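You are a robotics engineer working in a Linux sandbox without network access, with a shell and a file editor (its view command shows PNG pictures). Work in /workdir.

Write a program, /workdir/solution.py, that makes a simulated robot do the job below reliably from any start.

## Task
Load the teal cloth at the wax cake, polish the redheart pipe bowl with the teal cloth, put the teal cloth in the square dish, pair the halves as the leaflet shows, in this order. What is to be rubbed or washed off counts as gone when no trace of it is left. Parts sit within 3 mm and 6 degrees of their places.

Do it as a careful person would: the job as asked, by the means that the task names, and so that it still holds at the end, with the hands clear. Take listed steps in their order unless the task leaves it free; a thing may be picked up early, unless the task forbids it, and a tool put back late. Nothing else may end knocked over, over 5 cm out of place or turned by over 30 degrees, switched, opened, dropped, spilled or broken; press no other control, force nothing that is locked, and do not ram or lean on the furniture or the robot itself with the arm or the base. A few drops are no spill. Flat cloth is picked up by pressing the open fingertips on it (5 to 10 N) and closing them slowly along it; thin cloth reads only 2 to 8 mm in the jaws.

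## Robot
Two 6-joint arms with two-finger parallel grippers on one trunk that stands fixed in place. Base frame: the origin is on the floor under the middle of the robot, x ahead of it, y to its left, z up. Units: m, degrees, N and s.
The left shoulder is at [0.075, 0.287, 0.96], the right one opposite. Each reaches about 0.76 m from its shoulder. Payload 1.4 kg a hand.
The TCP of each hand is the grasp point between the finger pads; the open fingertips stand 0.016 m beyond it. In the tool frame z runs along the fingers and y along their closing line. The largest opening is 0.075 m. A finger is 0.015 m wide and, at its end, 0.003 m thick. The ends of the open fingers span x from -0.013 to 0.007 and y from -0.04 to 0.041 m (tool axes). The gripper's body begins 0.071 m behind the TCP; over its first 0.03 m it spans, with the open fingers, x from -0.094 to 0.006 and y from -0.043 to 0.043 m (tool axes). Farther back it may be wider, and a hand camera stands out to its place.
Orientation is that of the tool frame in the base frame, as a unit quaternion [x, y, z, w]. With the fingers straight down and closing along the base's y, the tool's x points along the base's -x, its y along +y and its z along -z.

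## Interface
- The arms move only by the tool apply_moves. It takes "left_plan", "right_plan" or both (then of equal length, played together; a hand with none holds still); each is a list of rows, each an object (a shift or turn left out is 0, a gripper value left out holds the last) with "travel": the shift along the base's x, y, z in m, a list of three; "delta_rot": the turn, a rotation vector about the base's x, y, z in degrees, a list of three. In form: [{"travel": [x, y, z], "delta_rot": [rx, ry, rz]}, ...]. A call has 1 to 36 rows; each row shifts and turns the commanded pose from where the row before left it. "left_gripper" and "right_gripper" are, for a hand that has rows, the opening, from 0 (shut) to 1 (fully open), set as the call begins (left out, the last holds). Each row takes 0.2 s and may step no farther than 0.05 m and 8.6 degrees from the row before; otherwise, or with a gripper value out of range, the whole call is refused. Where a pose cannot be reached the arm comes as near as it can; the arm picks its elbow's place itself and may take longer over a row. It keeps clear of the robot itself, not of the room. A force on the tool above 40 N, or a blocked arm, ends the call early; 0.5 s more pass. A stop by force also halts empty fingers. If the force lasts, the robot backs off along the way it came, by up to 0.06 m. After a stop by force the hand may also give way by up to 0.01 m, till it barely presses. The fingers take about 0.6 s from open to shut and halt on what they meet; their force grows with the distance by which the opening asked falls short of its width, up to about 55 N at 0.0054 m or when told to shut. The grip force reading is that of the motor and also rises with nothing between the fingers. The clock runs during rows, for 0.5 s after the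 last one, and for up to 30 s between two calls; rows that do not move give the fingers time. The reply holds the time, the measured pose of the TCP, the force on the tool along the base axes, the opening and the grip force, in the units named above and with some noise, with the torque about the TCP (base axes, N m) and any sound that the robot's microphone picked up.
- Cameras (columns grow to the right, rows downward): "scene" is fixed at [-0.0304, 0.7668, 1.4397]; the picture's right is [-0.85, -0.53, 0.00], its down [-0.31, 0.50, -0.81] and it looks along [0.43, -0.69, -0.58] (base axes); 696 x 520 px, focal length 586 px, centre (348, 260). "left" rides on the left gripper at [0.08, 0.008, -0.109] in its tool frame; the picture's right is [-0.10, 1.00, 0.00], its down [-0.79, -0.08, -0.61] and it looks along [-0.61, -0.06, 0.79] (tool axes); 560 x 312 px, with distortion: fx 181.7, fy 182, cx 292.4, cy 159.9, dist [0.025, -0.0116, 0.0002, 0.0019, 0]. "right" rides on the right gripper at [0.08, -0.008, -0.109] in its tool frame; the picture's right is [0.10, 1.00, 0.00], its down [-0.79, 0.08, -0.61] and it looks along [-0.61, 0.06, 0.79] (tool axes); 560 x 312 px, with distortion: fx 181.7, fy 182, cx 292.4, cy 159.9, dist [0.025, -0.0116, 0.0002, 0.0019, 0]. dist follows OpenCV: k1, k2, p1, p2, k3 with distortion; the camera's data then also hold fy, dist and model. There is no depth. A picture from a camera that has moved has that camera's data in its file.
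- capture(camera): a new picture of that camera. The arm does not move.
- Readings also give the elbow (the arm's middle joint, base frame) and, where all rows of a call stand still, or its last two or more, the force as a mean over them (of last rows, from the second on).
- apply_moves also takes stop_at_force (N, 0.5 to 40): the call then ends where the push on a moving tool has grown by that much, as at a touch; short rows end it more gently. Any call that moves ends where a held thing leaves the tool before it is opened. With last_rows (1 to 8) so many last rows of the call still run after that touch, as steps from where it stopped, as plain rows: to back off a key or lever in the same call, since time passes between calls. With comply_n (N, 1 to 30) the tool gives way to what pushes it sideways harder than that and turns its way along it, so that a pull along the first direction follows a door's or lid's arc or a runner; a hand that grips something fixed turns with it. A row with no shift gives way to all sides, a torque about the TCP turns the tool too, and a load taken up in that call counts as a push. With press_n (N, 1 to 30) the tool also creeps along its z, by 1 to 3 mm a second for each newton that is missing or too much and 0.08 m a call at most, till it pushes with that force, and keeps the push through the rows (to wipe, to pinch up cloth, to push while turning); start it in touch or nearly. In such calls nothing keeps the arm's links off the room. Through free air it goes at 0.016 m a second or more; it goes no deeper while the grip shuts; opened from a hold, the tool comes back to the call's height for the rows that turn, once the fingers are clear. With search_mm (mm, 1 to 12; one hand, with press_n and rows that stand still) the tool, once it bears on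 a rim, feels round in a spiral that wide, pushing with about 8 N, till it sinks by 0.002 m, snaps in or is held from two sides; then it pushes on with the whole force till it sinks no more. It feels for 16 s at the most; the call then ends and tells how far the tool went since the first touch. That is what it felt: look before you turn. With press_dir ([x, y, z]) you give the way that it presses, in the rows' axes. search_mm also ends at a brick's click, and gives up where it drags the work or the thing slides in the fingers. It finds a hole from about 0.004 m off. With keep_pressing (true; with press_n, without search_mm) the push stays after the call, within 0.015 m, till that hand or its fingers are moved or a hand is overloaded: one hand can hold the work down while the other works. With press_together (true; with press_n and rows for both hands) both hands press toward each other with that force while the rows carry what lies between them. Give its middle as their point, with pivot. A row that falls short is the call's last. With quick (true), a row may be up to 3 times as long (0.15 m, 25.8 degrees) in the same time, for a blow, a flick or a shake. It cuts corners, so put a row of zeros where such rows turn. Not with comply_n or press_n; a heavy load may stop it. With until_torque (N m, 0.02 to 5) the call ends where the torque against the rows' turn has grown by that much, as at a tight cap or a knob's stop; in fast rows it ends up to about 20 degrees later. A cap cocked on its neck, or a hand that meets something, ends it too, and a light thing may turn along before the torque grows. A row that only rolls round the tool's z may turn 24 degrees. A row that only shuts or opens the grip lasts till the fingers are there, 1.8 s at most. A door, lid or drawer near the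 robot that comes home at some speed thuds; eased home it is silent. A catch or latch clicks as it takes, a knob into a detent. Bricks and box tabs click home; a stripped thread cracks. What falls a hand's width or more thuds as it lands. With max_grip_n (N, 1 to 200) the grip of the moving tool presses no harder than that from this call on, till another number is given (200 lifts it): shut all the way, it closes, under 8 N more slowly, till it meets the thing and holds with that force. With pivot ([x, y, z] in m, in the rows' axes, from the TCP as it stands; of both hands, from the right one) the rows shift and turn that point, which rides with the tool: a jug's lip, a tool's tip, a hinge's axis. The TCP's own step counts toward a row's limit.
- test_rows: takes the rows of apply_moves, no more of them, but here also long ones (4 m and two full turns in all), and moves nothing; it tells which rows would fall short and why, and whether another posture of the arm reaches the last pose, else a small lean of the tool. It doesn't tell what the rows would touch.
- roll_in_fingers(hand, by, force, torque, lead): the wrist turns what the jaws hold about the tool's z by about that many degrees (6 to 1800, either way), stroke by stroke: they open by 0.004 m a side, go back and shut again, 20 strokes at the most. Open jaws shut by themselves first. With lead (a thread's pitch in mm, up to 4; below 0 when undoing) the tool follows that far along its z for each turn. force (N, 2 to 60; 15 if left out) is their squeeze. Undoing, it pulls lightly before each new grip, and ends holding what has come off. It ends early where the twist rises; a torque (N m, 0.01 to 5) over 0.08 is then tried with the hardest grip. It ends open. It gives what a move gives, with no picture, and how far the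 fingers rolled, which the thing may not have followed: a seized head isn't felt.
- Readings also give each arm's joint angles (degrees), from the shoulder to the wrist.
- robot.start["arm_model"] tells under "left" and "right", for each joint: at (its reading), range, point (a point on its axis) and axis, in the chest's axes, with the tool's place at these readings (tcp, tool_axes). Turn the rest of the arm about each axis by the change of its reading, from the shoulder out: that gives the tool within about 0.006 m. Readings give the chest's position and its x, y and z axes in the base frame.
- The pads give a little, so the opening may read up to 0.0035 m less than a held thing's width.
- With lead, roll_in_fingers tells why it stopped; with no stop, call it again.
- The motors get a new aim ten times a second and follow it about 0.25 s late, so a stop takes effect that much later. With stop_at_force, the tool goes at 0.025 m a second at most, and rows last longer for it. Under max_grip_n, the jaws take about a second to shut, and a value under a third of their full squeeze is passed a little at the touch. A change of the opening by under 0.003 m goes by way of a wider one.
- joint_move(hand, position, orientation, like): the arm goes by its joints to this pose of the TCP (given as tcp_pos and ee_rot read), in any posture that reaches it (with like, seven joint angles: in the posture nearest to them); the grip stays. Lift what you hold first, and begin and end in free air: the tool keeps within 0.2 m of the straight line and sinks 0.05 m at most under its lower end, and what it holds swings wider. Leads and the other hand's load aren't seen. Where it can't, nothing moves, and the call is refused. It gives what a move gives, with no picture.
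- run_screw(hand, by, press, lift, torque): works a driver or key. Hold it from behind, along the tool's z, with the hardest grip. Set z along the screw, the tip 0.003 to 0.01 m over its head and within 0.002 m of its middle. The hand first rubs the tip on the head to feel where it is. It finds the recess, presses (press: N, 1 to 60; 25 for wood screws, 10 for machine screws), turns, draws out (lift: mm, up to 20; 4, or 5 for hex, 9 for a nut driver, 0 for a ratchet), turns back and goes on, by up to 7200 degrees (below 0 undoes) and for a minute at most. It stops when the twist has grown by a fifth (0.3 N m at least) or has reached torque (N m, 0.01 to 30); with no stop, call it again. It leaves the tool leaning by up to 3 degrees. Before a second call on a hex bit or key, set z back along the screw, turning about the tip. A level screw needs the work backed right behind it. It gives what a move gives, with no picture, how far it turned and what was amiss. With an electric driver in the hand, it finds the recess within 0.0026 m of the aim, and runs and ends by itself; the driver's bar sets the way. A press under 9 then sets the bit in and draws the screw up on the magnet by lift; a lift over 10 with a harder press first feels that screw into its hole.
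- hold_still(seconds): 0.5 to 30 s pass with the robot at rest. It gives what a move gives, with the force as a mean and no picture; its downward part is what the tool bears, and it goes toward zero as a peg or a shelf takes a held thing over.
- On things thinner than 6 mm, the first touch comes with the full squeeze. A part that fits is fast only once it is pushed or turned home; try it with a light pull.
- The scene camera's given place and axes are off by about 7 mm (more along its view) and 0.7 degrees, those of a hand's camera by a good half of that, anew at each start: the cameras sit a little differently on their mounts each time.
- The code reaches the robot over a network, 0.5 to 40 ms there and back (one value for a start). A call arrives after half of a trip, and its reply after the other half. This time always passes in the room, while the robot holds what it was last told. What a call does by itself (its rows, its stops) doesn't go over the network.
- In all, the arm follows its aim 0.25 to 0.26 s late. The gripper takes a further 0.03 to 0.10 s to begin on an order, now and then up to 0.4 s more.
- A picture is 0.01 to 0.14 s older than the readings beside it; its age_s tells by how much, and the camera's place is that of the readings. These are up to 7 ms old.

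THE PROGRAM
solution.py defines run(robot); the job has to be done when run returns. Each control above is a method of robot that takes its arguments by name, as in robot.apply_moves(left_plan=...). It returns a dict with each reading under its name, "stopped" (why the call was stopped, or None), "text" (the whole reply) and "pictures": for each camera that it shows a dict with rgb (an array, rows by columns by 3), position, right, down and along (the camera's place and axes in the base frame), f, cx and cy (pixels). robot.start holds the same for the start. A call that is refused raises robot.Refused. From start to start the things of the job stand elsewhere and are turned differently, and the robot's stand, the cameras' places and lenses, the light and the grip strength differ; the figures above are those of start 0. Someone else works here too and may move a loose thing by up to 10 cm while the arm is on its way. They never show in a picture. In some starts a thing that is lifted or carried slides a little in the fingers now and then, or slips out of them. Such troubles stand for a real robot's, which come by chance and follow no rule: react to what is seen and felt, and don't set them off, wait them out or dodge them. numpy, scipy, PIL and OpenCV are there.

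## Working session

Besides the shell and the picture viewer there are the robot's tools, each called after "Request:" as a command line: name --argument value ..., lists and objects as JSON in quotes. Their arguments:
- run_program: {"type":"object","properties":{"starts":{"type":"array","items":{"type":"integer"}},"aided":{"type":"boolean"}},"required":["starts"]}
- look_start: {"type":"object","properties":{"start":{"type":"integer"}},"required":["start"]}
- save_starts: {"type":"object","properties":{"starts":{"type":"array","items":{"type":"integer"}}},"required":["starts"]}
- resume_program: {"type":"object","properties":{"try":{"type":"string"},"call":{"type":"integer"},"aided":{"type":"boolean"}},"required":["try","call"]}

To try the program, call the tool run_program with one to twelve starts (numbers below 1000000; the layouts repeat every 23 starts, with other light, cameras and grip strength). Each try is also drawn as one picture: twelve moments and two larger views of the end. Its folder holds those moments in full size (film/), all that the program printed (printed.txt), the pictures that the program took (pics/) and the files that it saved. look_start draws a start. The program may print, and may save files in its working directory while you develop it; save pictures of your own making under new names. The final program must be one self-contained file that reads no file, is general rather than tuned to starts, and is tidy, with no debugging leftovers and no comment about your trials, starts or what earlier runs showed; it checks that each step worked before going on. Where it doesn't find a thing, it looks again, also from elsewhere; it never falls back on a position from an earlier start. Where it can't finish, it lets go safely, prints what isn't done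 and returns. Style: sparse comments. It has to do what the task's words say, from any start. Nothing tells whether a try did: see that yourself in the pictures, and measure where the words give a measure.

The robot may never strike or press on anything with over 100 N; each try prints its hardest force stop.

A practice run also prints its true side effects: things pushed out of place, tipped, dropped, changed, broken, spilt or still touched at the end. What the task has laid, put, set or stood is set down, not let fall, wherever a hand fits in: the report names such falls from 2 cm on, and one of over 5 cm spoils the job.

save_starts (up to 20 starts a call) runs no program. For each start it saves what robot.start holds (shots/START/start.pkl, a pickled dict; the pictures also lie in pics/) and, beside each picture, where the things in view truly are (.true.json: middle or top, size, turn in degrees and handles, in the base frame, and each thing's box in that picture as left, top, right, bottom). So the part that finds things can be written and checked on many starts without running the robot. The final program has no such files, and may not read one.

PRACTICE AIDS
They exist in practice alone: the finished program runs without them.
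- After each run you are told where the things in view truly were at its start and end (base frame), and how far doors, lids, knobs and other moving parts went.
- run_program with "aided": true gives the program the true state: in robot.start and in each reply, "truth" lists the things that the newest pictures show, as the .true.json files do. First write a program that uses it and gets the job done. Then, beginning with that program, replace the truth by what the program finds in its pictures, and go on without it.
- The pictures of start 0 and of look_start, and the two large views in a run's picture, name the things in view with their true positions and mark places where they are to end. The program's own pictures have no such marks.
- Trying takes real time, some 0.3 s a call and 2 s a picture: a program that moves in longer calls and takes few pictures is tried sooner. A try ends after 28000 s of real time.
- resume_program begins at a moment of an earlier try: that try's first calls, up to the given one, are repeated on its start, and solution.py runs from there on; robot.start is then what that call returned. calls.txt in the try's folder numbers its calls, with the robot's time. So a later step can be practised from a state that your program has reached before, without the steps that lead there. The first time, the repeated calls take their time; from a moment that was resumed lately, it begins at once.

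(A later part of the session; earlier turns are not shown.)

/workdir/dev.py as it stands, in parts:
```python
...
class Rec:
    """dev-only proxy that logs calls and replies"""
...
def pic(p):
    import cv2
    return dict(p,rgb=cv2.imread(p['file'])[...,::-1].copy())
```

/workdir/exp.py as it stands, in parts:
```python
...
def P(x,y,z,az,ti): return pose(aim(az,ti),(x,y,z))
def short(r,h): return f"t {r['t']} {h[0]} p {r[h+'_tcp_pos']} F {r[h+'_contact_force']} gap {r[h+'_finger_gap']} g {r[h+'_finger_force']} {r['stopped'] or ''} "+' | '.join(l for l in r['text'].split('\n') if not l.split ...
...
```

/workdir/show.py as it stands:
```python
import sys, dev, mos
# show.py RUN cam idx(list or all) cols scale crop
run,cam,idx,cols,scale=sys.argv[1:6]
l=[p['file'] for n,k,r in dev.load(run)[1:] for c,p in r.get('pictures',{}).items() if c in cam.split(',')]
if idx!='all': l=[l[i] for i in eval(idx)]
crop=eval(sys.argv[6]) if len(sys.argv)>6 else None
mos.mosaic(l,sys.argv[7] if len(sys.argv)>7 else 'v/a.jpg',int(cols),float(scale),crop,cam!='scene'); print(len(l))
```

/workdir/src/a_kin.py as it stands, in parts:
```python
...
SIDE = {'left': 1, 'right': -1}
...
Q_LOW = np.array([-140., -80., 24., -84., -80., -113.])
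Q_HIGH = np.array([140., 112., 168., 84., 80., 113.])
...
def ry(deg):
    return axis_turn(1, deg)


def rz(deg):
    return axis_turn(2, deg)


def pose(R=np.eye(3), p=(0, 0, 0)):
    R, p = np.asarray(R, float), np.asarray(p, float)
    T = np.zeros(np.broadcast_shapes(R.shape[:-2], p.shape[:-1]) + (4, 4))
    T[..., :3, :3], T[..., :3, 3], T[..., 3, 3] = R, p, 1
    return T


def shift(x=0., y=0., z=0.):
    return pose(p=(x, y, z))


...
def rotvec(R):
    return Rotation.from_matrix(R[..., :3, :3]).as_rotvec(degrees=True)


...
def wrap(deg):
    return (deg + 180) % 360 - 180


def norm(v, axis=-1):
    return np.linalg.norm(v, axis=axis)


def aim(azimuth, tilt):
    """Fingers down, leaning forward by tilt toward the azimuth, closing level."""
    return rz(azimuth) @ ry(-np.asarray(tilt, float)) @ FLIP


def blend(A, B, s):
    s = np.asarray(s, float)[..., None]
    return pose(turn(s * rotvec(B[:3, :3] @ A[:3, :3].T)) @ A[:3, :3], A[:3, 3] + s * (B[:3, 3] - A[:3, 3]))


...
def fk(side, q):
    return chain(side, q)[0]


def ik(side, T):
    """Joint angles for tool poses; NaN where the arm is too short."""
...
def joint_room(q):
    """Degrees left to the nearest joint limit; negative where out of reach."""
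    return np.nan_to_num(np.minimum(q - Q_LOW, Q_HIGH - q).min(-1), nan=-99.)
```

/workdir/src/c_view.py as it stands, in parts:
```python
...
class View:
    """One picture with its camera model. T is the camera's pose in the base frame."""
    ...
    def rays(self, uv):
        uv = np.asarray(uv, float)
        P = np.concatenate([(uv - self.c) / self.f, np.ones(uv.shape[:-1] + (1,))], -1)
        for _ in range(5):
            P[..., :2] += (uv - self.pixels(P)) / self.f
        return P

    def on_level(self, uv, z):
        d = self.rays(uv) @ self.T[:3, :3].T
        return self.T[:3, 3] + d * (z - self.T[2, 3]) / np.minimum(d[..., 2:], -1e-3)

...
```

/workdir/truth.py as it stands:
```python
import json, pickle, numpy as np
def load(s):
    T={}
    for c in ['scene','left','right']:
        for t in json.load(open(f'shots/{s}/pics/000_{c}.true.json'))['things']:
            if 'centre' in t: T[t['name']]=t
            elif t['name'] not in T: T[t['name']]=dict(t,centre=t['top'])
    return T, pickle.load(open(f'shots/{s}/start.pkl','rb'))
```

```bash
cd /workdir; cat > t6.py <<'E'
from exp import *
from c_view import *
from truth import load
def tri(obs):
    A=np.zeros((3,3));b=np.zeros(3)
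    for s,uv in obs:
        v=View(load(s)[1]['pictures']['scene']); d=v.T[:3,:3]@v.rays(uv); d/=norm(d); M=np.eye(3)-np.outer(d,d); A+=M; b+=M@v.T[:3,3]
    return np.linalg.solve(A,b)
np.set_printoptions(precision=3)
print('platform front left top',tri([(0,(360,478)),(3,(408,425)),(7,(417,455)),(17,(370,430))]))
print('platform front right top',tri([(1,(271,390)),(2,(228,422)),(5,(335,414)),(14,(281,455))]))
print('platform front right bottom',tri([(1,(270,410)),(2,(226,450)),(5,(335,433)),(14,(280,473))]))
for s,pts in [(0,[(120,364),(268,240)]),(11,[(217,326),(343,150)]),(6,[(178,373),(276,218)]),(1,[(431,214),(507,309)])]:
    v=View(load(s)[1]['pictures']['scene']); print(s,'leaflet foot',v.on_level(pts,.74).tolist().__repr__()[:0],v.on_level(pts,.74)[:,:2].ravel(),load(s)[0]['teal cloth']['centre'])
print('leaflet top (0,3,7 same stand)',tri([(0,(8,206)),(3,(85,290)),(7,(15,228))]),tri([(0,(196,113)),(3,(201,168)),(7,(150,130))]))
for s,pts in [(1,[(295,432),(637,340)]),(2,[(265,497)]),(9,[(0,0)]),(8,[(331,472),(603,310)]),(6,[(491,174)]),(12,[(225,65),(572,125)])]:
    v=View(load(s)[1]['pictures']['scene']); print(s,'table corner',v.on_level(pts,.74)[:,:2].ravel(),load(s)[0]['teal cloth']['centre'])
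log=dev.load('004_start0')
v=View(dev.pic(log[0][2]['pictures']['left']))
CAM=pose(np.column_stack([[-.097,.9953,0],[-.787,-.077,-.612],[-.609,-.0595,.791]]),[.08,.008,-.109])
for uv,y in [((246,150),-.0392),((246.3,170),-.0392),((246,200),-.0405),((245,245),-.0425),((335.3,141),.0358),((337.5,165),.0358),((345,218),.0385)]:
    d=CAM[:3,:3]@v.rays(uv); print(uv,(CAM[:3,3]+d*(y-CAM[1,3])/d[1])*1000)
E
python3 t6.py
cat > src/d_arms.py <<'E'
from c_view import *

# How far a joint's command leads its reading while it moves down and up.
LAG = np.array([[-0.55, -2.1, -1.9, -0.9, -0.85, -0.95], [0.45, 1.7, 0.75, 1.5, 0.9, 1.0]])
OPEN = 0.075


class Trouble(Exception):
    pass


class Arm:
    def __init__(self, robot, name):
        self.robot, self.name, self.side = robot, name, SIDE[name]
        self.read(robot.start)
        self.command = self.T
        self.lag = LAG.copy()
        self.synced = True

    def read(self, reply):
        self.reply = reply
        self.T = pose(Rotation.from_quat(reply[self.name + '_ee_rot']).as_matrix(), reply[self.name + '_tcp_pos'])
        self.gap = reply[self.name + '_finger_gap']
        self.force = np.array(reply[self.name + '_contact_force'])
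        j, s = reply[self.name + '_joint angles'], self.side
        q = np.array([-s * j[0], j[1], j[3], j[4], s * (j[5] - 90), s * j[6]])
        # The pose is read more finely than the joints are.
        weight = np.array([1e4, 1e4, 1e4, 14, 14, 14])
        J = np.vstack([self.jacobian(q) * weight[:, None], np.eye(6) * 25])
        self.q = q + np.linalg.lstsq(J, np.r_[self.between(fk(s, q), self.T) * weight, np.zeros(6)], rcond=None)[0]
        self.T = fk(s, self.q)

    @staticmethod
    def between(A, B):
        return np.concatenate([B[..., :3, 3] - A[:3, 3], rotvec(B[..., :3, :3] @ A[:3, :3].T)], -1)

    def jacobian(self, q):
        return self.between(fk(self.side, q), fk(self.side, q + 0.01 * np.eye(6))).T / 0.01

    @property
    def q_command(self):
        return ik(self.side, self.command)

    def rows(self, poses):
        rows = []
        for T in poses:
            step = self.between(self.command, T)
            n = int(max(1, np.ceil(norm(step[:3]) / 0.049), np.ceil(norm(step[3:]) / 8.5)))
            rows += [{'travel': (step[:3] / n).tolist(), 'delta_rot': (step[3:] / n).tolist()}] * n
            self.command = T
        return rows

    def send(self, joints=(), rest=0, opening=None, **options):
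        """Command these joint angles row by row. False where the call was cut short."""
        joints = np.clip(np.reshape(joints, (-1, 6)), Q_LOW - 3, Q_HIGH + 3)
        rows = self.rows(fk(self.side, joints)) + [{}] * rest
        if opening is not None:
            options[self.name + '_gripper'] = float(np.clip(opening / OPEN, 0, 1))
        for i in range(0, len(rows), 36):
            self.read(self.robot.apply_moves(**{self.name + '_plan': rows[i:i + 36]}, **options))
            if self.reply['stopped'] or 'out of reach' in self.reply['text']:
                self.synced = False
                self.command = self.T
                return False
        return True

    def lead(self, path):
        """Commands that make the joints follow the path in spite of their friction."""
        q, command, out = self.q.copy(), self.q_command, []
        for goal in path:
            command = np.where(goal > q + 0.06, goal + self.lag[1], np.where(goal < q - 0.06, goal + self.lag[0], command))
            q = np.where(np.abs(goal - q) > 0.06, goal, q)
            out.append(command)
        return np.array(out)

    def follow(self, path, **options):
        return self.send(self.lead(path), **options)

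    def line(self, goal, step=0.035, start=None):
        A = self.T if start is None else start
        gap = self.between(A, goal)
        n = int(max(1, np.ceil(norm(gap[:3]) / step), np.ceil(norm(gap[3:]) / 7.5)))
        s = np.arange(1, n + 1) / n
        if n > 1 or norm(gap[:3]) > 0.012:
            s = np.r_[s[:-1], 1 - 0.25 / n, 1]
        return ik(self.side, blend(A, goal, s))

    def jump(self, q):
        T = fk(self.side, q)
        self.read(self.robot.joint_move(hand=self.name, position=T[:3, 3].tolist(),
                                        orientation=Rotation.from_matrix(T[:3, :3]).as_quat().tolist()))
        self.command, self.synced = T, True
E
cat >> exp.py <<'E'
from d_arms import *
def mk(robot):
    r=dev.Rec(robot); L,R=Arm(r,'left'),Arm(r,'right')
    def true(n): return np.array(r.truth[n]['centre']), r.truth[n].get('yaw')
    def cap(*hs):
        for h in hs: r.capture(camera=h)
    return r,L,R,true,cap
def go(a,T,step=.035,**k):
    p=a.line(T,step); assert joint_room(p).min()>-1,p
    a.follow(p,**k); print(short(a.reply,a.name),'err',a.between(T,a.T)*[1000,1000,1000,1,1,1],'qerr',a.q-p[-1])
def raw(a,T,step=.015,**k):
    p=a.line(T,step,a.command); assert joint_room(p).min()>-1,p
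    a.send(p,**k); print(short(a.reply,a.name),'raw cmd',T[:3,3])
def pinch(R,c,cap):
    go(R,P(c[0],c[1],.82,4,12),opening=.045); go(R,P(c[0],c[1],.765,4,12),.02)
    raw(R,shift(z=-.022)@R.command,.01)
    R.send(rest=10,opening=0,max_grip_n=7); R.send(rest=3,opening=0,max_grip_n=200); print(short(R.reply,'right'))
    go(R,P(c[0],c[1],.85,4,12),.02)
E
cat > solution.py <<'E'
import sys; sys.path[:0]=['/workdir']
from exp import *
def run(robot):
    r,L,R,true,cap=mk(robot)
    L.jump(ik(1,P(.30,.30,.92,0,0))); R.jump(ik(-1,P(.30,-.25,.92,0,0))); cap('left','right','scene')
    c,_=true('teal cloth'); w,wy=true('wax cake'); b,by=true('redheart pipe bowl')
    az=wrap(by+180); B=pose(rz(by),(b[0],b[1],.74)); G=pose(aim(180,10),(-.003,0,.022))
    go(R,shift(z=.05)@B@G); cap('right'); go(R,B@G,.02); cap('right')
    R.send(rest=5,opening=0,max_grip_n=20); print(short(R.reply,'right')); cap('right')
    go(R,shift(z=.09)@B@G); cap('right')
    B=pose(rz(-70),(.33,.06,.74))
    go(R,shift(z=.09)@B@G); go(R,shift(z=.02)@B@G); cap('right')
    go(L,P(.31,.21,.87,-70,35)); cap('left'); go(L,P(.24,.17,.87,-45,35)); cap('left');  go(L,P(.30,.25,.87,-70,35))
    go(R,shift(z=-.003)@B@G,.01); R.send(rest=3,opening=.06); go(R,shift(z=.09)@B@G); cap('right')
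    b,by=true('redheart pipe bowl'); B=pose(rz(by),(b[0],b[1],.74)); print(b,by)
    pinch(R,c,cap)
    go(R,P(w[0],w[1],.85,wy+90-180,5)); go(R,P(w[0],w[1],.792,wy-90,5),.02); T=shift(z=-.017)@R.command; raw(R,T)
    for i in range(3):
        for s in (1,-1): raw(R,T@shift(s*.03))
    raw(R,T); go(R,P(w[0],w[1],.86,20,5)); cap('right')
    go(R,P(.36,-.1,.87,20,5))
    G=pose(aim(0,38),(-.018,0,.018))
    go(L,shift(z=.06)@B@G); cap('left'); go(L,B@G,.02); cap('left'); L.send(rest=5,opening=0); print(short(L.reply,'left')); raw(L,shift(z=-.02)@L.command); cap('left')
    K=pose(ry(35)@aim(90,5),(.017,0,.041))
    go(R,shift(z=.05)@B@shift(.04)@K); cap('right','left','scene')
    go(R,shift(z=.006)@B@K,.015); cap('right','left','scene')
E
```

```text
platform front left top [0.175 0.38  0.795]
platform front right top [ 0.162 -0.446  0.876]
platform front right bottom [ 0.156 -0.451  0.832]
0 leaflet foot  [ 0.645  0.384  0.664 -0.034] [0.455, 0.002, 0.742]
11 leaflet foot  [ 0.771  0.131  0.741 -0.345] [0.505, -0.098, 0.742]
6 leaflet foot  [ 0.793  0.147  0.717 -0.272] [0.505, -0.148, 0.742]
1 leaflet foot  [ 0.767  0.21   0.777 -0.225] [0.505, -0.048, 0.742]
leaflet top (0,3,7 same stand) [0.82  0.351 1.031] [ 0.748 -0.007  1.059]
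1 table corner [ 0.205 -0.428  1.006 -0.41 ] [0.505, -0.048, 0.742]
2 table corner [ 0.19  -0.474] [0.505, -0.098, 0.742]
9 table corner [-0.487  1.479] [0.455, -0.098, 0.742]
8 table corner [ 0.147 -0.488  0.935 -0.478] [0.455, -0.098, 0.742]
6 table corner [ 0.225 -0.512] [0.505, -0.148, 0.742]
12 table corner [ 0.985 -0.312  0.205 -0.319] [0.505, 0.052, 0.742]
(246, 150) [ -3.64  -39.2    17.504]
(246.3, 170) [-14.854 -39.2     4.65 ]
(246, 200) [-32.399 -40.5   -12.136]
(245, 245) [-56.766 -42.5   -36.501]
(335.3, 141) [-2.93  35.8   18.943]
(337.5, 165) [-17.641  35.8     5.693]
(345, 218) [-52.434  38.5   -20.369]
```

Request:
run_program --starts '[0]' --aided true

```text
start 0: the program ran to its end; ended at 72 s after 59 calls; force stops 1, the hardest at 40 N; side effects: wj redheart bowl is still touched; wj scrap is still touched; picture: runs/007_start0/film.png
truly, at the start (base frame, m): teal cloth middle [0.455, 0.002, 0.742], its own corners [[0.408, 0.049, 0.742], [0.417, -0.05, 0.742], [0.501, -0.044, 0.742], [0.492, 0.055, 0.742]], 100% lying open; wax cake middle [0.429, -0.115, 0.755], turned 23.0 degrees; redheart pipe bowl middle [0.343, -0.306, 0.757], turned -136.0 degrees; square dish top [0.27, -0.134, 0.744], turned -99.0 degrees; boxwood pipe bowl middle [0.445, 0.311, 0.757], turned -57.0 degrees; boxwood pipe stem middle [0.55, -0.263, 0.745], turned -21.0 degrees; purpleheart pipe bowl middle [0.504, 0.418, 0.757], turned 29.0 degrees; purpleheart pipe stem middle [0.598, -0.115, 0.745], turned -29.0 degrees; holly pipe bowl middle [0.591, 0.424, 0.757], turned 133.0 degrees; holly pipe stem middle [0.523, -0.109, 0.745], turned 5.0 degrees; ebony pipe bowl middle [0.407, 0.244, 0.757], turned 2.0 degrees; ebony pipe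 stem middle [0.632, -0.183, 0.745], turned 20.0 degrees; redheart pipe stem middle [0.519, -0.185, 0.745], turned 17.0 degrees; square dish middle [0.27, -0.134, 0.748], turned -99.0 degrees
truly, at the end (base frame, m): teal cloth middle [0.323, 0.039, 0.77], its own corners [[0.272, 0.042, 0.769], [0.307, 0.003, 0.741], [0.367, 0.033, 0.769], [0.326, 0.079, 0.777]], 46% lying open; wax cake middle [0.429, -0.115, 0.755], turned 23.0 degrees; redheart pipe bowl middle [0.34, 0.054, 0.759], turned -62.0 degrees; boxwood pipe bowl middle [0.445, 0.311, 0.757], turned -57.0 degrees; purpleheart pipe bowl middle [0.504, 0.418, 0.757], turned 29.0 degrees; purpleheart pipe stem middle [0.598, -0.115, 0.745], turned -29.0 degrees; holly pipe bowl middle [0.591, 0.424, 0.757], turned 133.0 degrees; holly pipe stem middle [0.523, -0.109, 0.745], turned 5.0 degrees; ebony pipe bowl middle [0.407, 0.244, 0.757], turned 2.0 degrees; ebony pipe stem middle [0.632, -0.183, 0.745], turned 20.0 degrees; square dish middle [0.27, -0.134, 0.748], turned -99.0 degrees; small drill bush middle [0.425, 0.489, 0.758], turned -90.0 degrees; small drill bush middle [0.465, 0.489, 0.758], turned -90.0 degrees; leaflet middle [0.746, 0.186, 0.873], turned -88.0 degrees; large drill bush middle [0.515, 0.485, 0.758], turned -90.0 degrees
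11  0.56]
t 47.2 r p [0.4284, -0.1149, 0.7875] F [-2.9, -0.2, 11.2] gap 0.0032 g 55.1   raw cmd [ 0.42 -0.12  0.76]
t 48.3 r p [0.426, -0.095, 0.7872] F [-4.0, -5.8, 12.1] gap 0.0032 g 54.8   raw cmd [ 0.41 -0.09  0.76]
t 50.0 r p [0.4454, -0.13, 0.7878] F [-1.6, 2.4, 8.3] gap 0.0032 g 54.8   raw cmd [ 0.44 -0.15  0.76]
t 51.5 r p [0.4323, -0.0924, 0.7869] F [-4.0, -5.0, 10.4] gap 0.0032 g 55.1   raw cmd [ 0.41 -0.09  0.76]
t 53.3 r p [0.447, -0.1286, 0.7877] F [-0.6, 2.6, 8.7] gap 0.0032 g 55.0   raw cmd [ 0.44 -0.15  0.76]
t 54.8 r p [0.4334, -0.0909, 0.7873] F [-3.1, -3.7, 9.5] gap 0.0032 g 54.7   raw cmd [ 0.41 -0.09  0.76]
t 56.5 r p [0.449, -0.1293, 0.7875] F [-0.1, 2.5, 7.5] gap 0.0032 g 54.8   raw cmd [ 0.44 -0.15  0.76]
t 57.7 r p [0.447, -0.1214, 0.787] F [0.1, -4.7, 10.8] gap 0.0032 g 54.8   raw cmd [ 0.42 -0.12  0.76]
t 61.0 r p [0.431, -0.1147, 0.8628] F [0.3, -0.4, -4.7] gap 0.0032 g 55.1   err [ 1.96  0.24  2.82  0.14 -0.36 -1.31] qerr [-0.16 -0.12 -0.48  0.23 -0.13 -1.15]
t 62.4 r p [0.3599, -0.0987, 0.8714] F [9.0, 3.6, -1.3] gap 0.0032 g 55.2   err [-0.13  1.33  1.43  0.18 -0.18 -0.66] qerr [ 0.1  -0.21 -0.04  0.02 -0.01 -0.77]
t 64.1 l p [0.3223, 0.0827, 0.8138] F [-5.8, 4.7, 2.3] gap 0.0751 g 0.1   err [-2.22 -1.07 -4.17  0.53  0.45 -0.46] qerr [-0.45  0.86 -0.16  0.01  0.17 -0.13]
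t 65.5 l p [0.3115, 0.0906, 0.7617] F [-1.4, 1.1, 3.6] gap 0.0747 g 0.1 stopped in row 4 (left hand): the force on the tool passed its limit at 40 N (the readings are from after the stop); the commanded pose is now the measured one stops so far: 1, the hardest at 40 N | stopped in row 4 (left hand): the force on the tool passed its limit at 40 N (the readings are from after the stop); the commanded pose is now the measured one err [-13.09   6.84   3.73   1.91   3.26   0.21] qerr [-0.22 -2.26 -0.16  6.02  0.09  0.47]
t 67.5 l p [0.3123, 0.0909, 0.7621] F [0.8, -1.4, 1.3] gap 0.0241 g 55.3  stops so far: 1, the hardest at 40 N
t 68.6 l p [0.3216, 0.0823, 0.7597] F [-4.6, 3.2, 14.2] gap 0.0241 g 55.3  stops so far: 1, the hardest at 40 N raw cmd [0.31 0.09 0.74]
t 70.5 r p [0.3504, 0.0082, 0.8194] F [1.2, -1.6, 2.7] gap 0.0032 g 54.9  stops so far: 1, the hardest at 40 N err [ -1.01  -5.56 -11.59  -1.97   1.47   0.6 ] qerr [-0.26  2.31 -1.55  2.2  -0.63  1.21]
t 72.2 r p [0.3277, 0.0325, 0.7901] F [-4.6, -10.5, 12.5] gap 0.0032 g 55.0  stops so far: 1, the hardest at 40 N err [ -9.41 -18.64   3.16  -2.85   5.25   0.15] qerr [-1.49  0.36 -1.48  7.85  1.34  1.6 ]
```

```bash
cd /workdir; cut -c1-200 runs/007_start0/printed.txt | head -19 | sed 's/  */ /g'; python3 show.py 007 right,left "[3,4,7,8,11,12,13,14,15,16,17]" 4 1.7 "(150,30,430,260)"; python3 show.py 007 scene "[1,2]" 2 3 "(300,120,560,380)" v/b.jpg
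```

```text
t 4.7 r p [0.3403, -0.3039, 0.8087] F [0.4, 2.6, 3.3] gap 0.0751 g 0.0 err [-4.82 -0.04 -3.37 -0.48 1.21 -0.71] qerr [ 0.24 0.6 0.22 0.3 -0.56 -0.9 ]
t 6.0 r p [0.3415, -0.305, 0.7586] F [0.1, 1.6, 3.6] gap 0.0751 g 0.1 err [-3.65 -1.04 -3.38 -0.13 1.13 -0.12] qerr [-0.13 0.84 -0.16 0.46 -0.11 0.03]
t 10.6 r p [0.3413, -0.305, 0.757] F [0.7, 1.7, 4.7] gap 0.0335 g 16.7 
t 12.2 r p [0.3498, -0.3034, 0.8571] F [-0.5, 0.1, -5.3] gap 0.0335 g 16.6 err [ 4.68 0.5 5.11 0.07 -1.3 0. ] qerr [ 0.05 -0.74 -0.43 -0.14 0.04 -0.05]
t 15.1 r p [0.3298, 0.065, 0.8539] F [-7.2, -10.7, -1.4] gap 0.0335 g 16.9 err [ 0.83 2.15 1.91 0.46 -0.36 -0.26] qerr [ 0.08 -0.17 -0.15 -0.32 -0.07 -0.34]
t 16.4 r p [0.3274, 0.0585, 0.778] F [-2.3, -0.3, 2.8] gap 0.0335 g 16.3 err [-1.53 -4.3 -3.95 -0.88 0.54 -0.08] qerr [-0.13 0.41 0.23 0.4 -0.06 0.06]
t 19.4 l p [0.3075, 0.2099, 0.8666] F [0.9, 0.3, 3.4] gap 0.0751 g 0.2 err [-2.46 -0.08 -3.43 0.4 1.56 0.33] qerr [-0.26 1.06 -0.38 0.63 0.34 0.59]
t 21.1 l p [0.2421, 0.166, 0.8764] F [5.9, 0.1, 2.7] gap 0.0751 g 0.1 err [ 2.1 -3.96 6.41 -0.96 -1.23 -1.19] qerr [-0.19 -1.04 -0.45 0.04 -0.69 -0.74]
t 23.0 l p [0.3007, 0.249, 0.8671] F [-6.6, -3.7, -1.1] gap 0.0751 g 0.0 err [ 0.69 -0.96 -2.87 0.1 0.7 0.66] qerr [-0.39 0.8 -0.02 -0.74 0.34 1.19]
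t 24.1 r p [0.3255, 0.0608, 0.7593] F [-1.9, -2.3, 5.0] gap 0.0335 g 16.7 err [-3.51 -2.01 0.35 -0.74 0.53 0.3 ] qerr [ 0.22 0.01 -0.1 1.02 0.02 0.08]
t 27.0 r p [0.3322, 0.0636, 0.8563] F [-0.2, -0.5, -4.5] gap 0.0596 g 0.1 err [ 3.21 0.7 4.33 0.64 -0.32 -0.15] qerr [-0.32 -0.36 -0.38 0.05 0.12 0.16]
[0.33 0.07 0.76] -69.0
t 30.8 r p [0.4548, 0.0024, 0.8219] F [-12.7, -9.5, -0.3] gap 0.045 g 0.0 err [-0.2 0.38 1.87 0.23 0.17 0.51] qerr [-0.04 -0.07 -0.28 0.3 0.38 0.5 ]
t 32.1 r p [0.4555, 0.0034, 0.7667] F [-0.1, 0.3, 3.2] gap 0.045 g 0.0 err [ 0.51 1.42 1.69 0.21 0.15 -0.05] qerr [ 0.01 0.21 -0.8 0.6 0.24 -0.1 ]
t 33.4 r p [0.4565, 0.0041, 0.7585] F [1.6, 1.4, 10.0] gap 0.0448 g 0.0 raw cmd [ 0.45 -0.01 0.73]
t 39.6 r p [0.4621, 0.009, 0.7577] F [-2.7, -1.4, 9.3] gap 0.0047 g 5.8 
t 41.6 r p [0.4555, 0.0013, 0.8523] F [0.3, 0.6, -4.1] gap 0.0034 g 54.8 err [ 0.53 -0.66 2.26 0.53 -0.16 0.04] qerr [-0.21 -0.73 0.86 -0.6 0.37 0.18]
t 44.5 r p [0.4279, -0.1161, 0.8512] F [9.5, 5.4, -0.9] gap 0.0032 g 54.7 err [-1.11 -1.06 1.13 -0.19 -0.1 1.07] qerr [ 0.01 -0.33 0.24 -0.03 -0.21 1.06]
t 45.8 r p [0.4262, -0.116, 0.7912] F [-0.2, 0.4, 3.1] gap 0.0032 g 55.1 err [-2.79 -1. -0.82 -0.39 0.66 0.63] qerr [ 0.07 0.18 -0.12 0.65 -0.11 0.56]
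11
2
```

View /workdir/v/a.jpg

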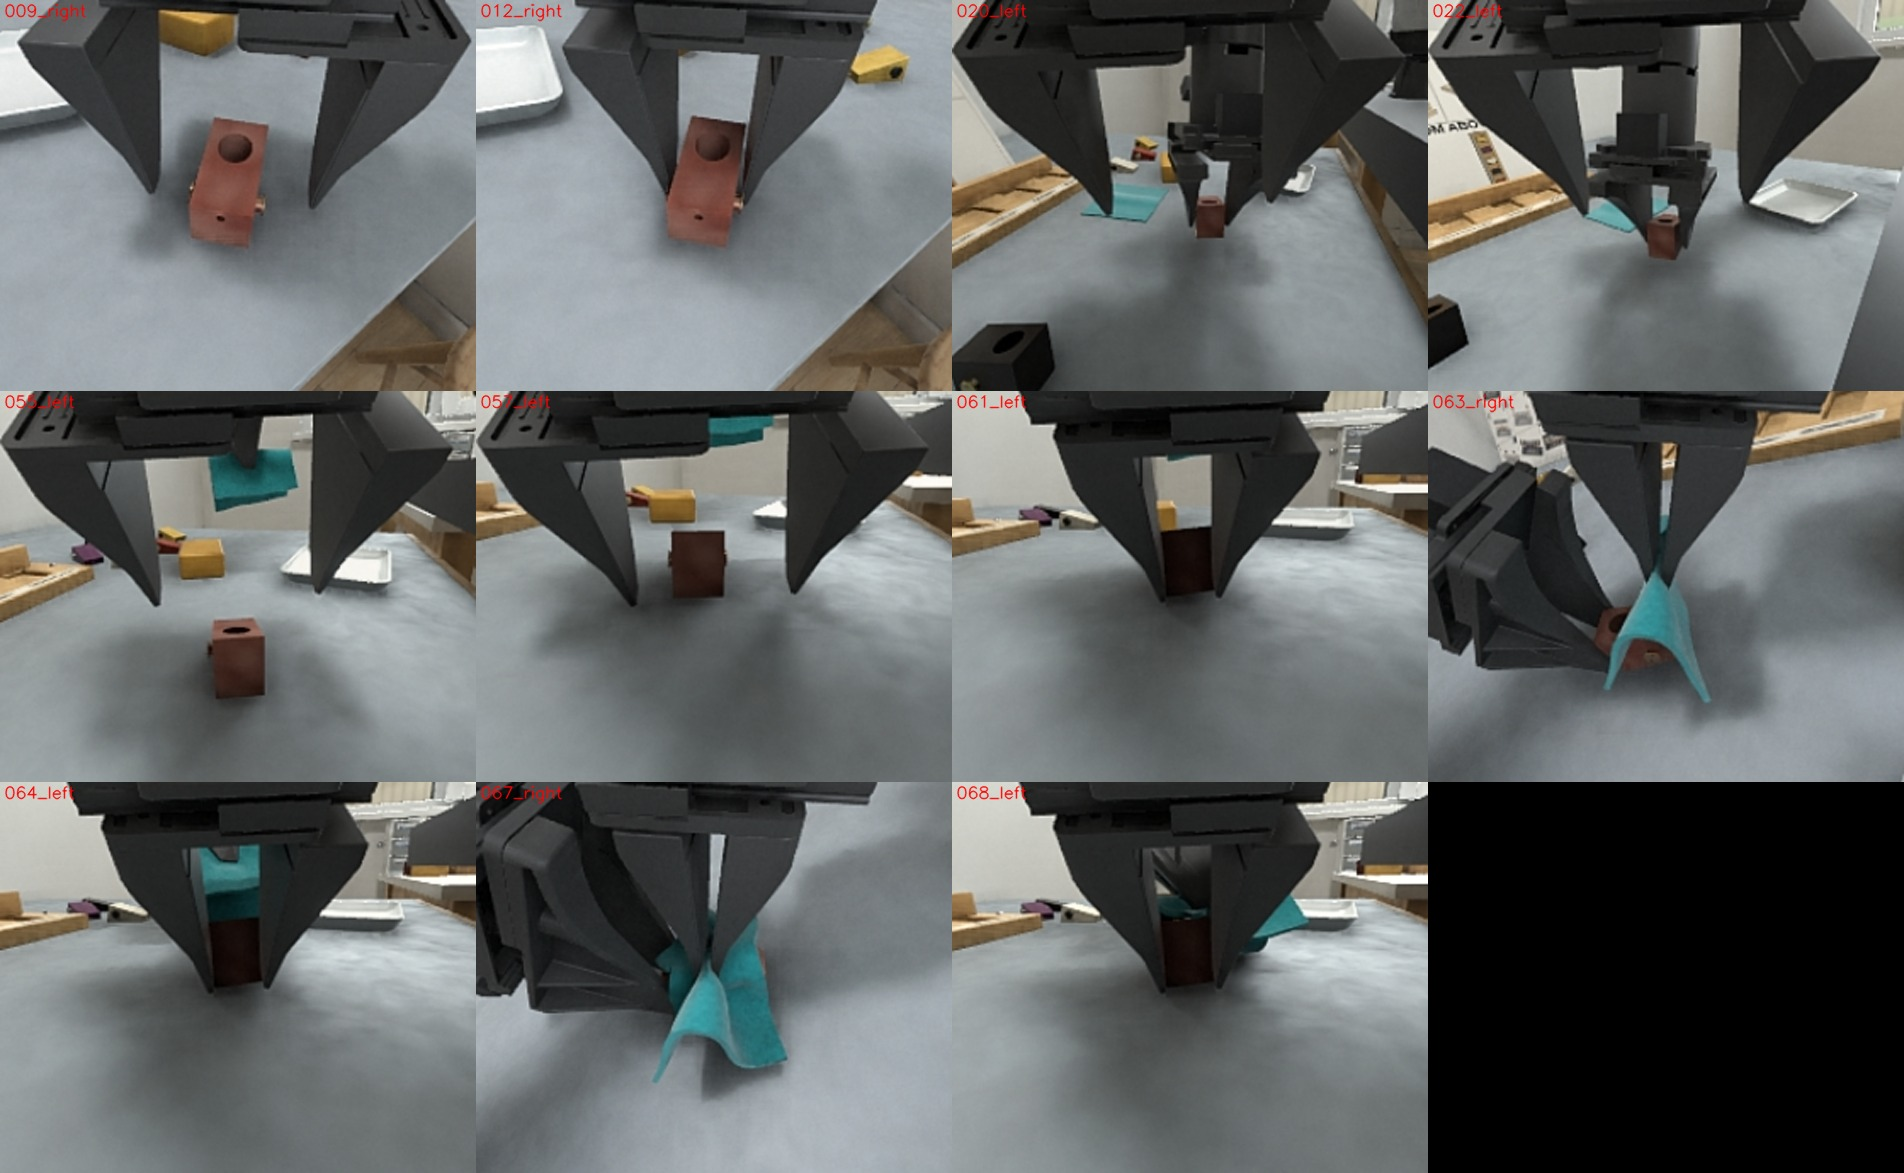

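```bash
cd /workdir && ls && wc -l src/*.py *.py && cat src/a_kin.py
```

```text
__pycache__
dev.py
exp.py
mos.py
pics
runs
shots
show.py
solution.py
src
start0
t1.py
t2.py
t3.py
t4.py
t5.py
t6.py
truth.py
v
  124 src/a_kin.py
   79 src/b_shapes.py
  101 src/c_view.py
   92 src/d_arms.py
   39 dev.py
   55 exp.py
   20 mos.py
    7 show.py
   26 solution.py
   12 t1.py
   20 t2.py
   19 t3.py
   20 t4.py
   12 t5.py
   22 t6.py
    8 truth.py
  656 total
import numpy as np
import cv2
from scipy import ndimage
from scipy.spatial.transform import Rotation

TABLE = 0.74
SIDE = {'left': 1, 'right': -1}
FLIP = np.diag([-1., 1., -1.])
UPPER, FORE, FORE_BEND = 0.264, np.hypot(0.245, 0.06), np.degrees(np.arctan2(0.06, 0.245))
WRIST_LINK, WRIST_TO_TCP = 0.074, np.array([0.044, 0., 0.1663])
# Joints: azimuth, shoulder, elbow, wrist pitch, wrist yaw, roll; signed alike for both arms.
Q_LOW = np.array([-140., -80., 24., -84., -80., -113.])
Q_HIGH = np.array([140., 112., 168., 84., 80., 113.])


def axis_turn(k, deg):
    a = np.radians(np.asarray(deg, float))
    i, j = (k + 1) % 3, (k + 2) % 3
    R = np.zeros(a.shape + (3, 3))
    R[..., k, k] = 1
    R[..., i, i] = R[..., j, j] = np.cos(a)
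    R[..., j, i], R[..., i, j] = np.sin(a), -np.sin(a)
    return R


def rx(deg):
    return axis_turn(0, deg)


def ry(deg):
    return axis_turn(1, deg)


def rz(deg):
    return axis_turn(2, deg)


def pose(R=np.eye(3), p=(0, 0, 0)):
    R, p = np.asarray(R, float), np.asarray(p, float)
    T = np.zeros(np.broadcast_shapes(R.shape[:-2], p.shape[:-1]) + (4, 4))
    T[..., :3, :3], T[..., :3, 3], T[..., 3, 3] = R, p, 1
    return T


def shift(x=0., y=0., z=0.):
    return pose(p=(x, y, z))


def inv(T):
    return np.linalg.inv(T)


def apply(T, P):
    return np.asarray(P, float) @ np.swapaxes(T[..., :3, :3], -1, -2) + (T[..., None, :3, 3] if T.ndim > 2 else T[:3, 3])


def rotvec(R):
    return Rotation.from_matrix(R[..., :3, :3]).as_rotvec(degrees=True)


def turn(v):
    return Rotation.from_rotvec(v, degrees=True).as_matrix()


def yaw_of(T):
    return np.degrees(np.arctan2(T[..., 1, 0], T[..., 0, 0]))


def wrap(deg):
    return (deg + 180) % 360 - 180


def norm(v, axis=-1):
    return np.linalg.norm(v, axis=axis)


def aim(azimuth, tilt):
    """Fingers down, leaning forward by tilt toward the azimuth, closing level."""
    return rz(azimuth) @ ry(-np.asarray(tilt, float)) @ FLIP


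def blend(A, B, s):
    s = np.asarray(s, float)[..., None]
    return pose(turn(s * rotvec(B[:3, :3] @ A[:3, :3].T)) @ A[:3, :3], A[:3, 3] + s * (B[:3, 3] - A[:3, 3]))


def chain(side, q):
    """Tool pose and the points shoulder, elbow, wrist pitch, wrist centre."""
    q = np.asarray(q, float)
    A = rz(q[..., 0])
    shoulder = np.array([0.06, 0.3 * side, 0.96]) + 0.02 * A[..., 0]
    elbow = shoulder + UPPER * (A @ ry(q[..., 1]))[..., 2]
    wrist = elbow + FORE * (A @ ry(q[..., 1] + q[..., 2] - FORE_BEND))[..., 2]
    B = A @ ry(q[..., 1] + q[..., 2] + q[..., 3] - 180)
    centre = wrist - WRIST_LINK * B[..., 2]
    R = B @ rx(q[..., 4]) @ rz(q[..., 5]) @ FLIP
    return pose(R, centre + R @ WRIST_TO_TCP), (shoulder, elbow, wrist, centre)


def fk(side, q):
    return chain(side, q)[0]


def ik(side, T):
    """Joint angles for tool poses; NaN where the arm is too short."""
    R = T[..., :3, :3]
    c = T[..., :3, 3] - R @ WRIST_TO_TCP - np.array([0.06, 0.3 * side, 0.96])
    azimuth = np.degrees(np.arctan2(c[..., 1], c[..., 0]))
    M = rz(-azimuth) @ R @ FLIP
    pitch = np.arctan2(M[..., 0, 2], M[..., 2, 2])
    yaw = -np.degrees(np.arcsin(np.clip(M[..., 1, 2], -1, 1)))
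    roll = np.degrees(np.arctan2(M[..., 1, 0], M[..., 1, 1]))
    out = np.hypot(c[..., 0], c[..., 1]) - 0.02 + WRIST_LINK * np.sin(pitch)
    up = c[..., 2] + WRIST_LINK * np.cos(pitch)
    with np.errstate(invalid='ignore'):
        bend = np.arccos((out ** 2 + up ** 2 - UPPER ** 2 - FORE ** 2) / (2 * UPPER * FORE))
    lean = np.degrees(np.arctan2(out, up) - np.arctan2(FORE * np.sin(bend), UPPER + FORE * np.cos(bend)))
    elbow = np.degrees(bend) + FORE_BEND
    return np.stack([azimuth, lean, elbow, np.degrees(pitch) + 180 - lean - elbow, yaw, roll], -1)


def joint_room(q):
    """Degrees left to the nearest joint limit; negative where out of reach."""
    return np.nan_to_num(np.minimum(q - Q_LOW, Q_HIGH - q).min(-1), nan=-99.)
```

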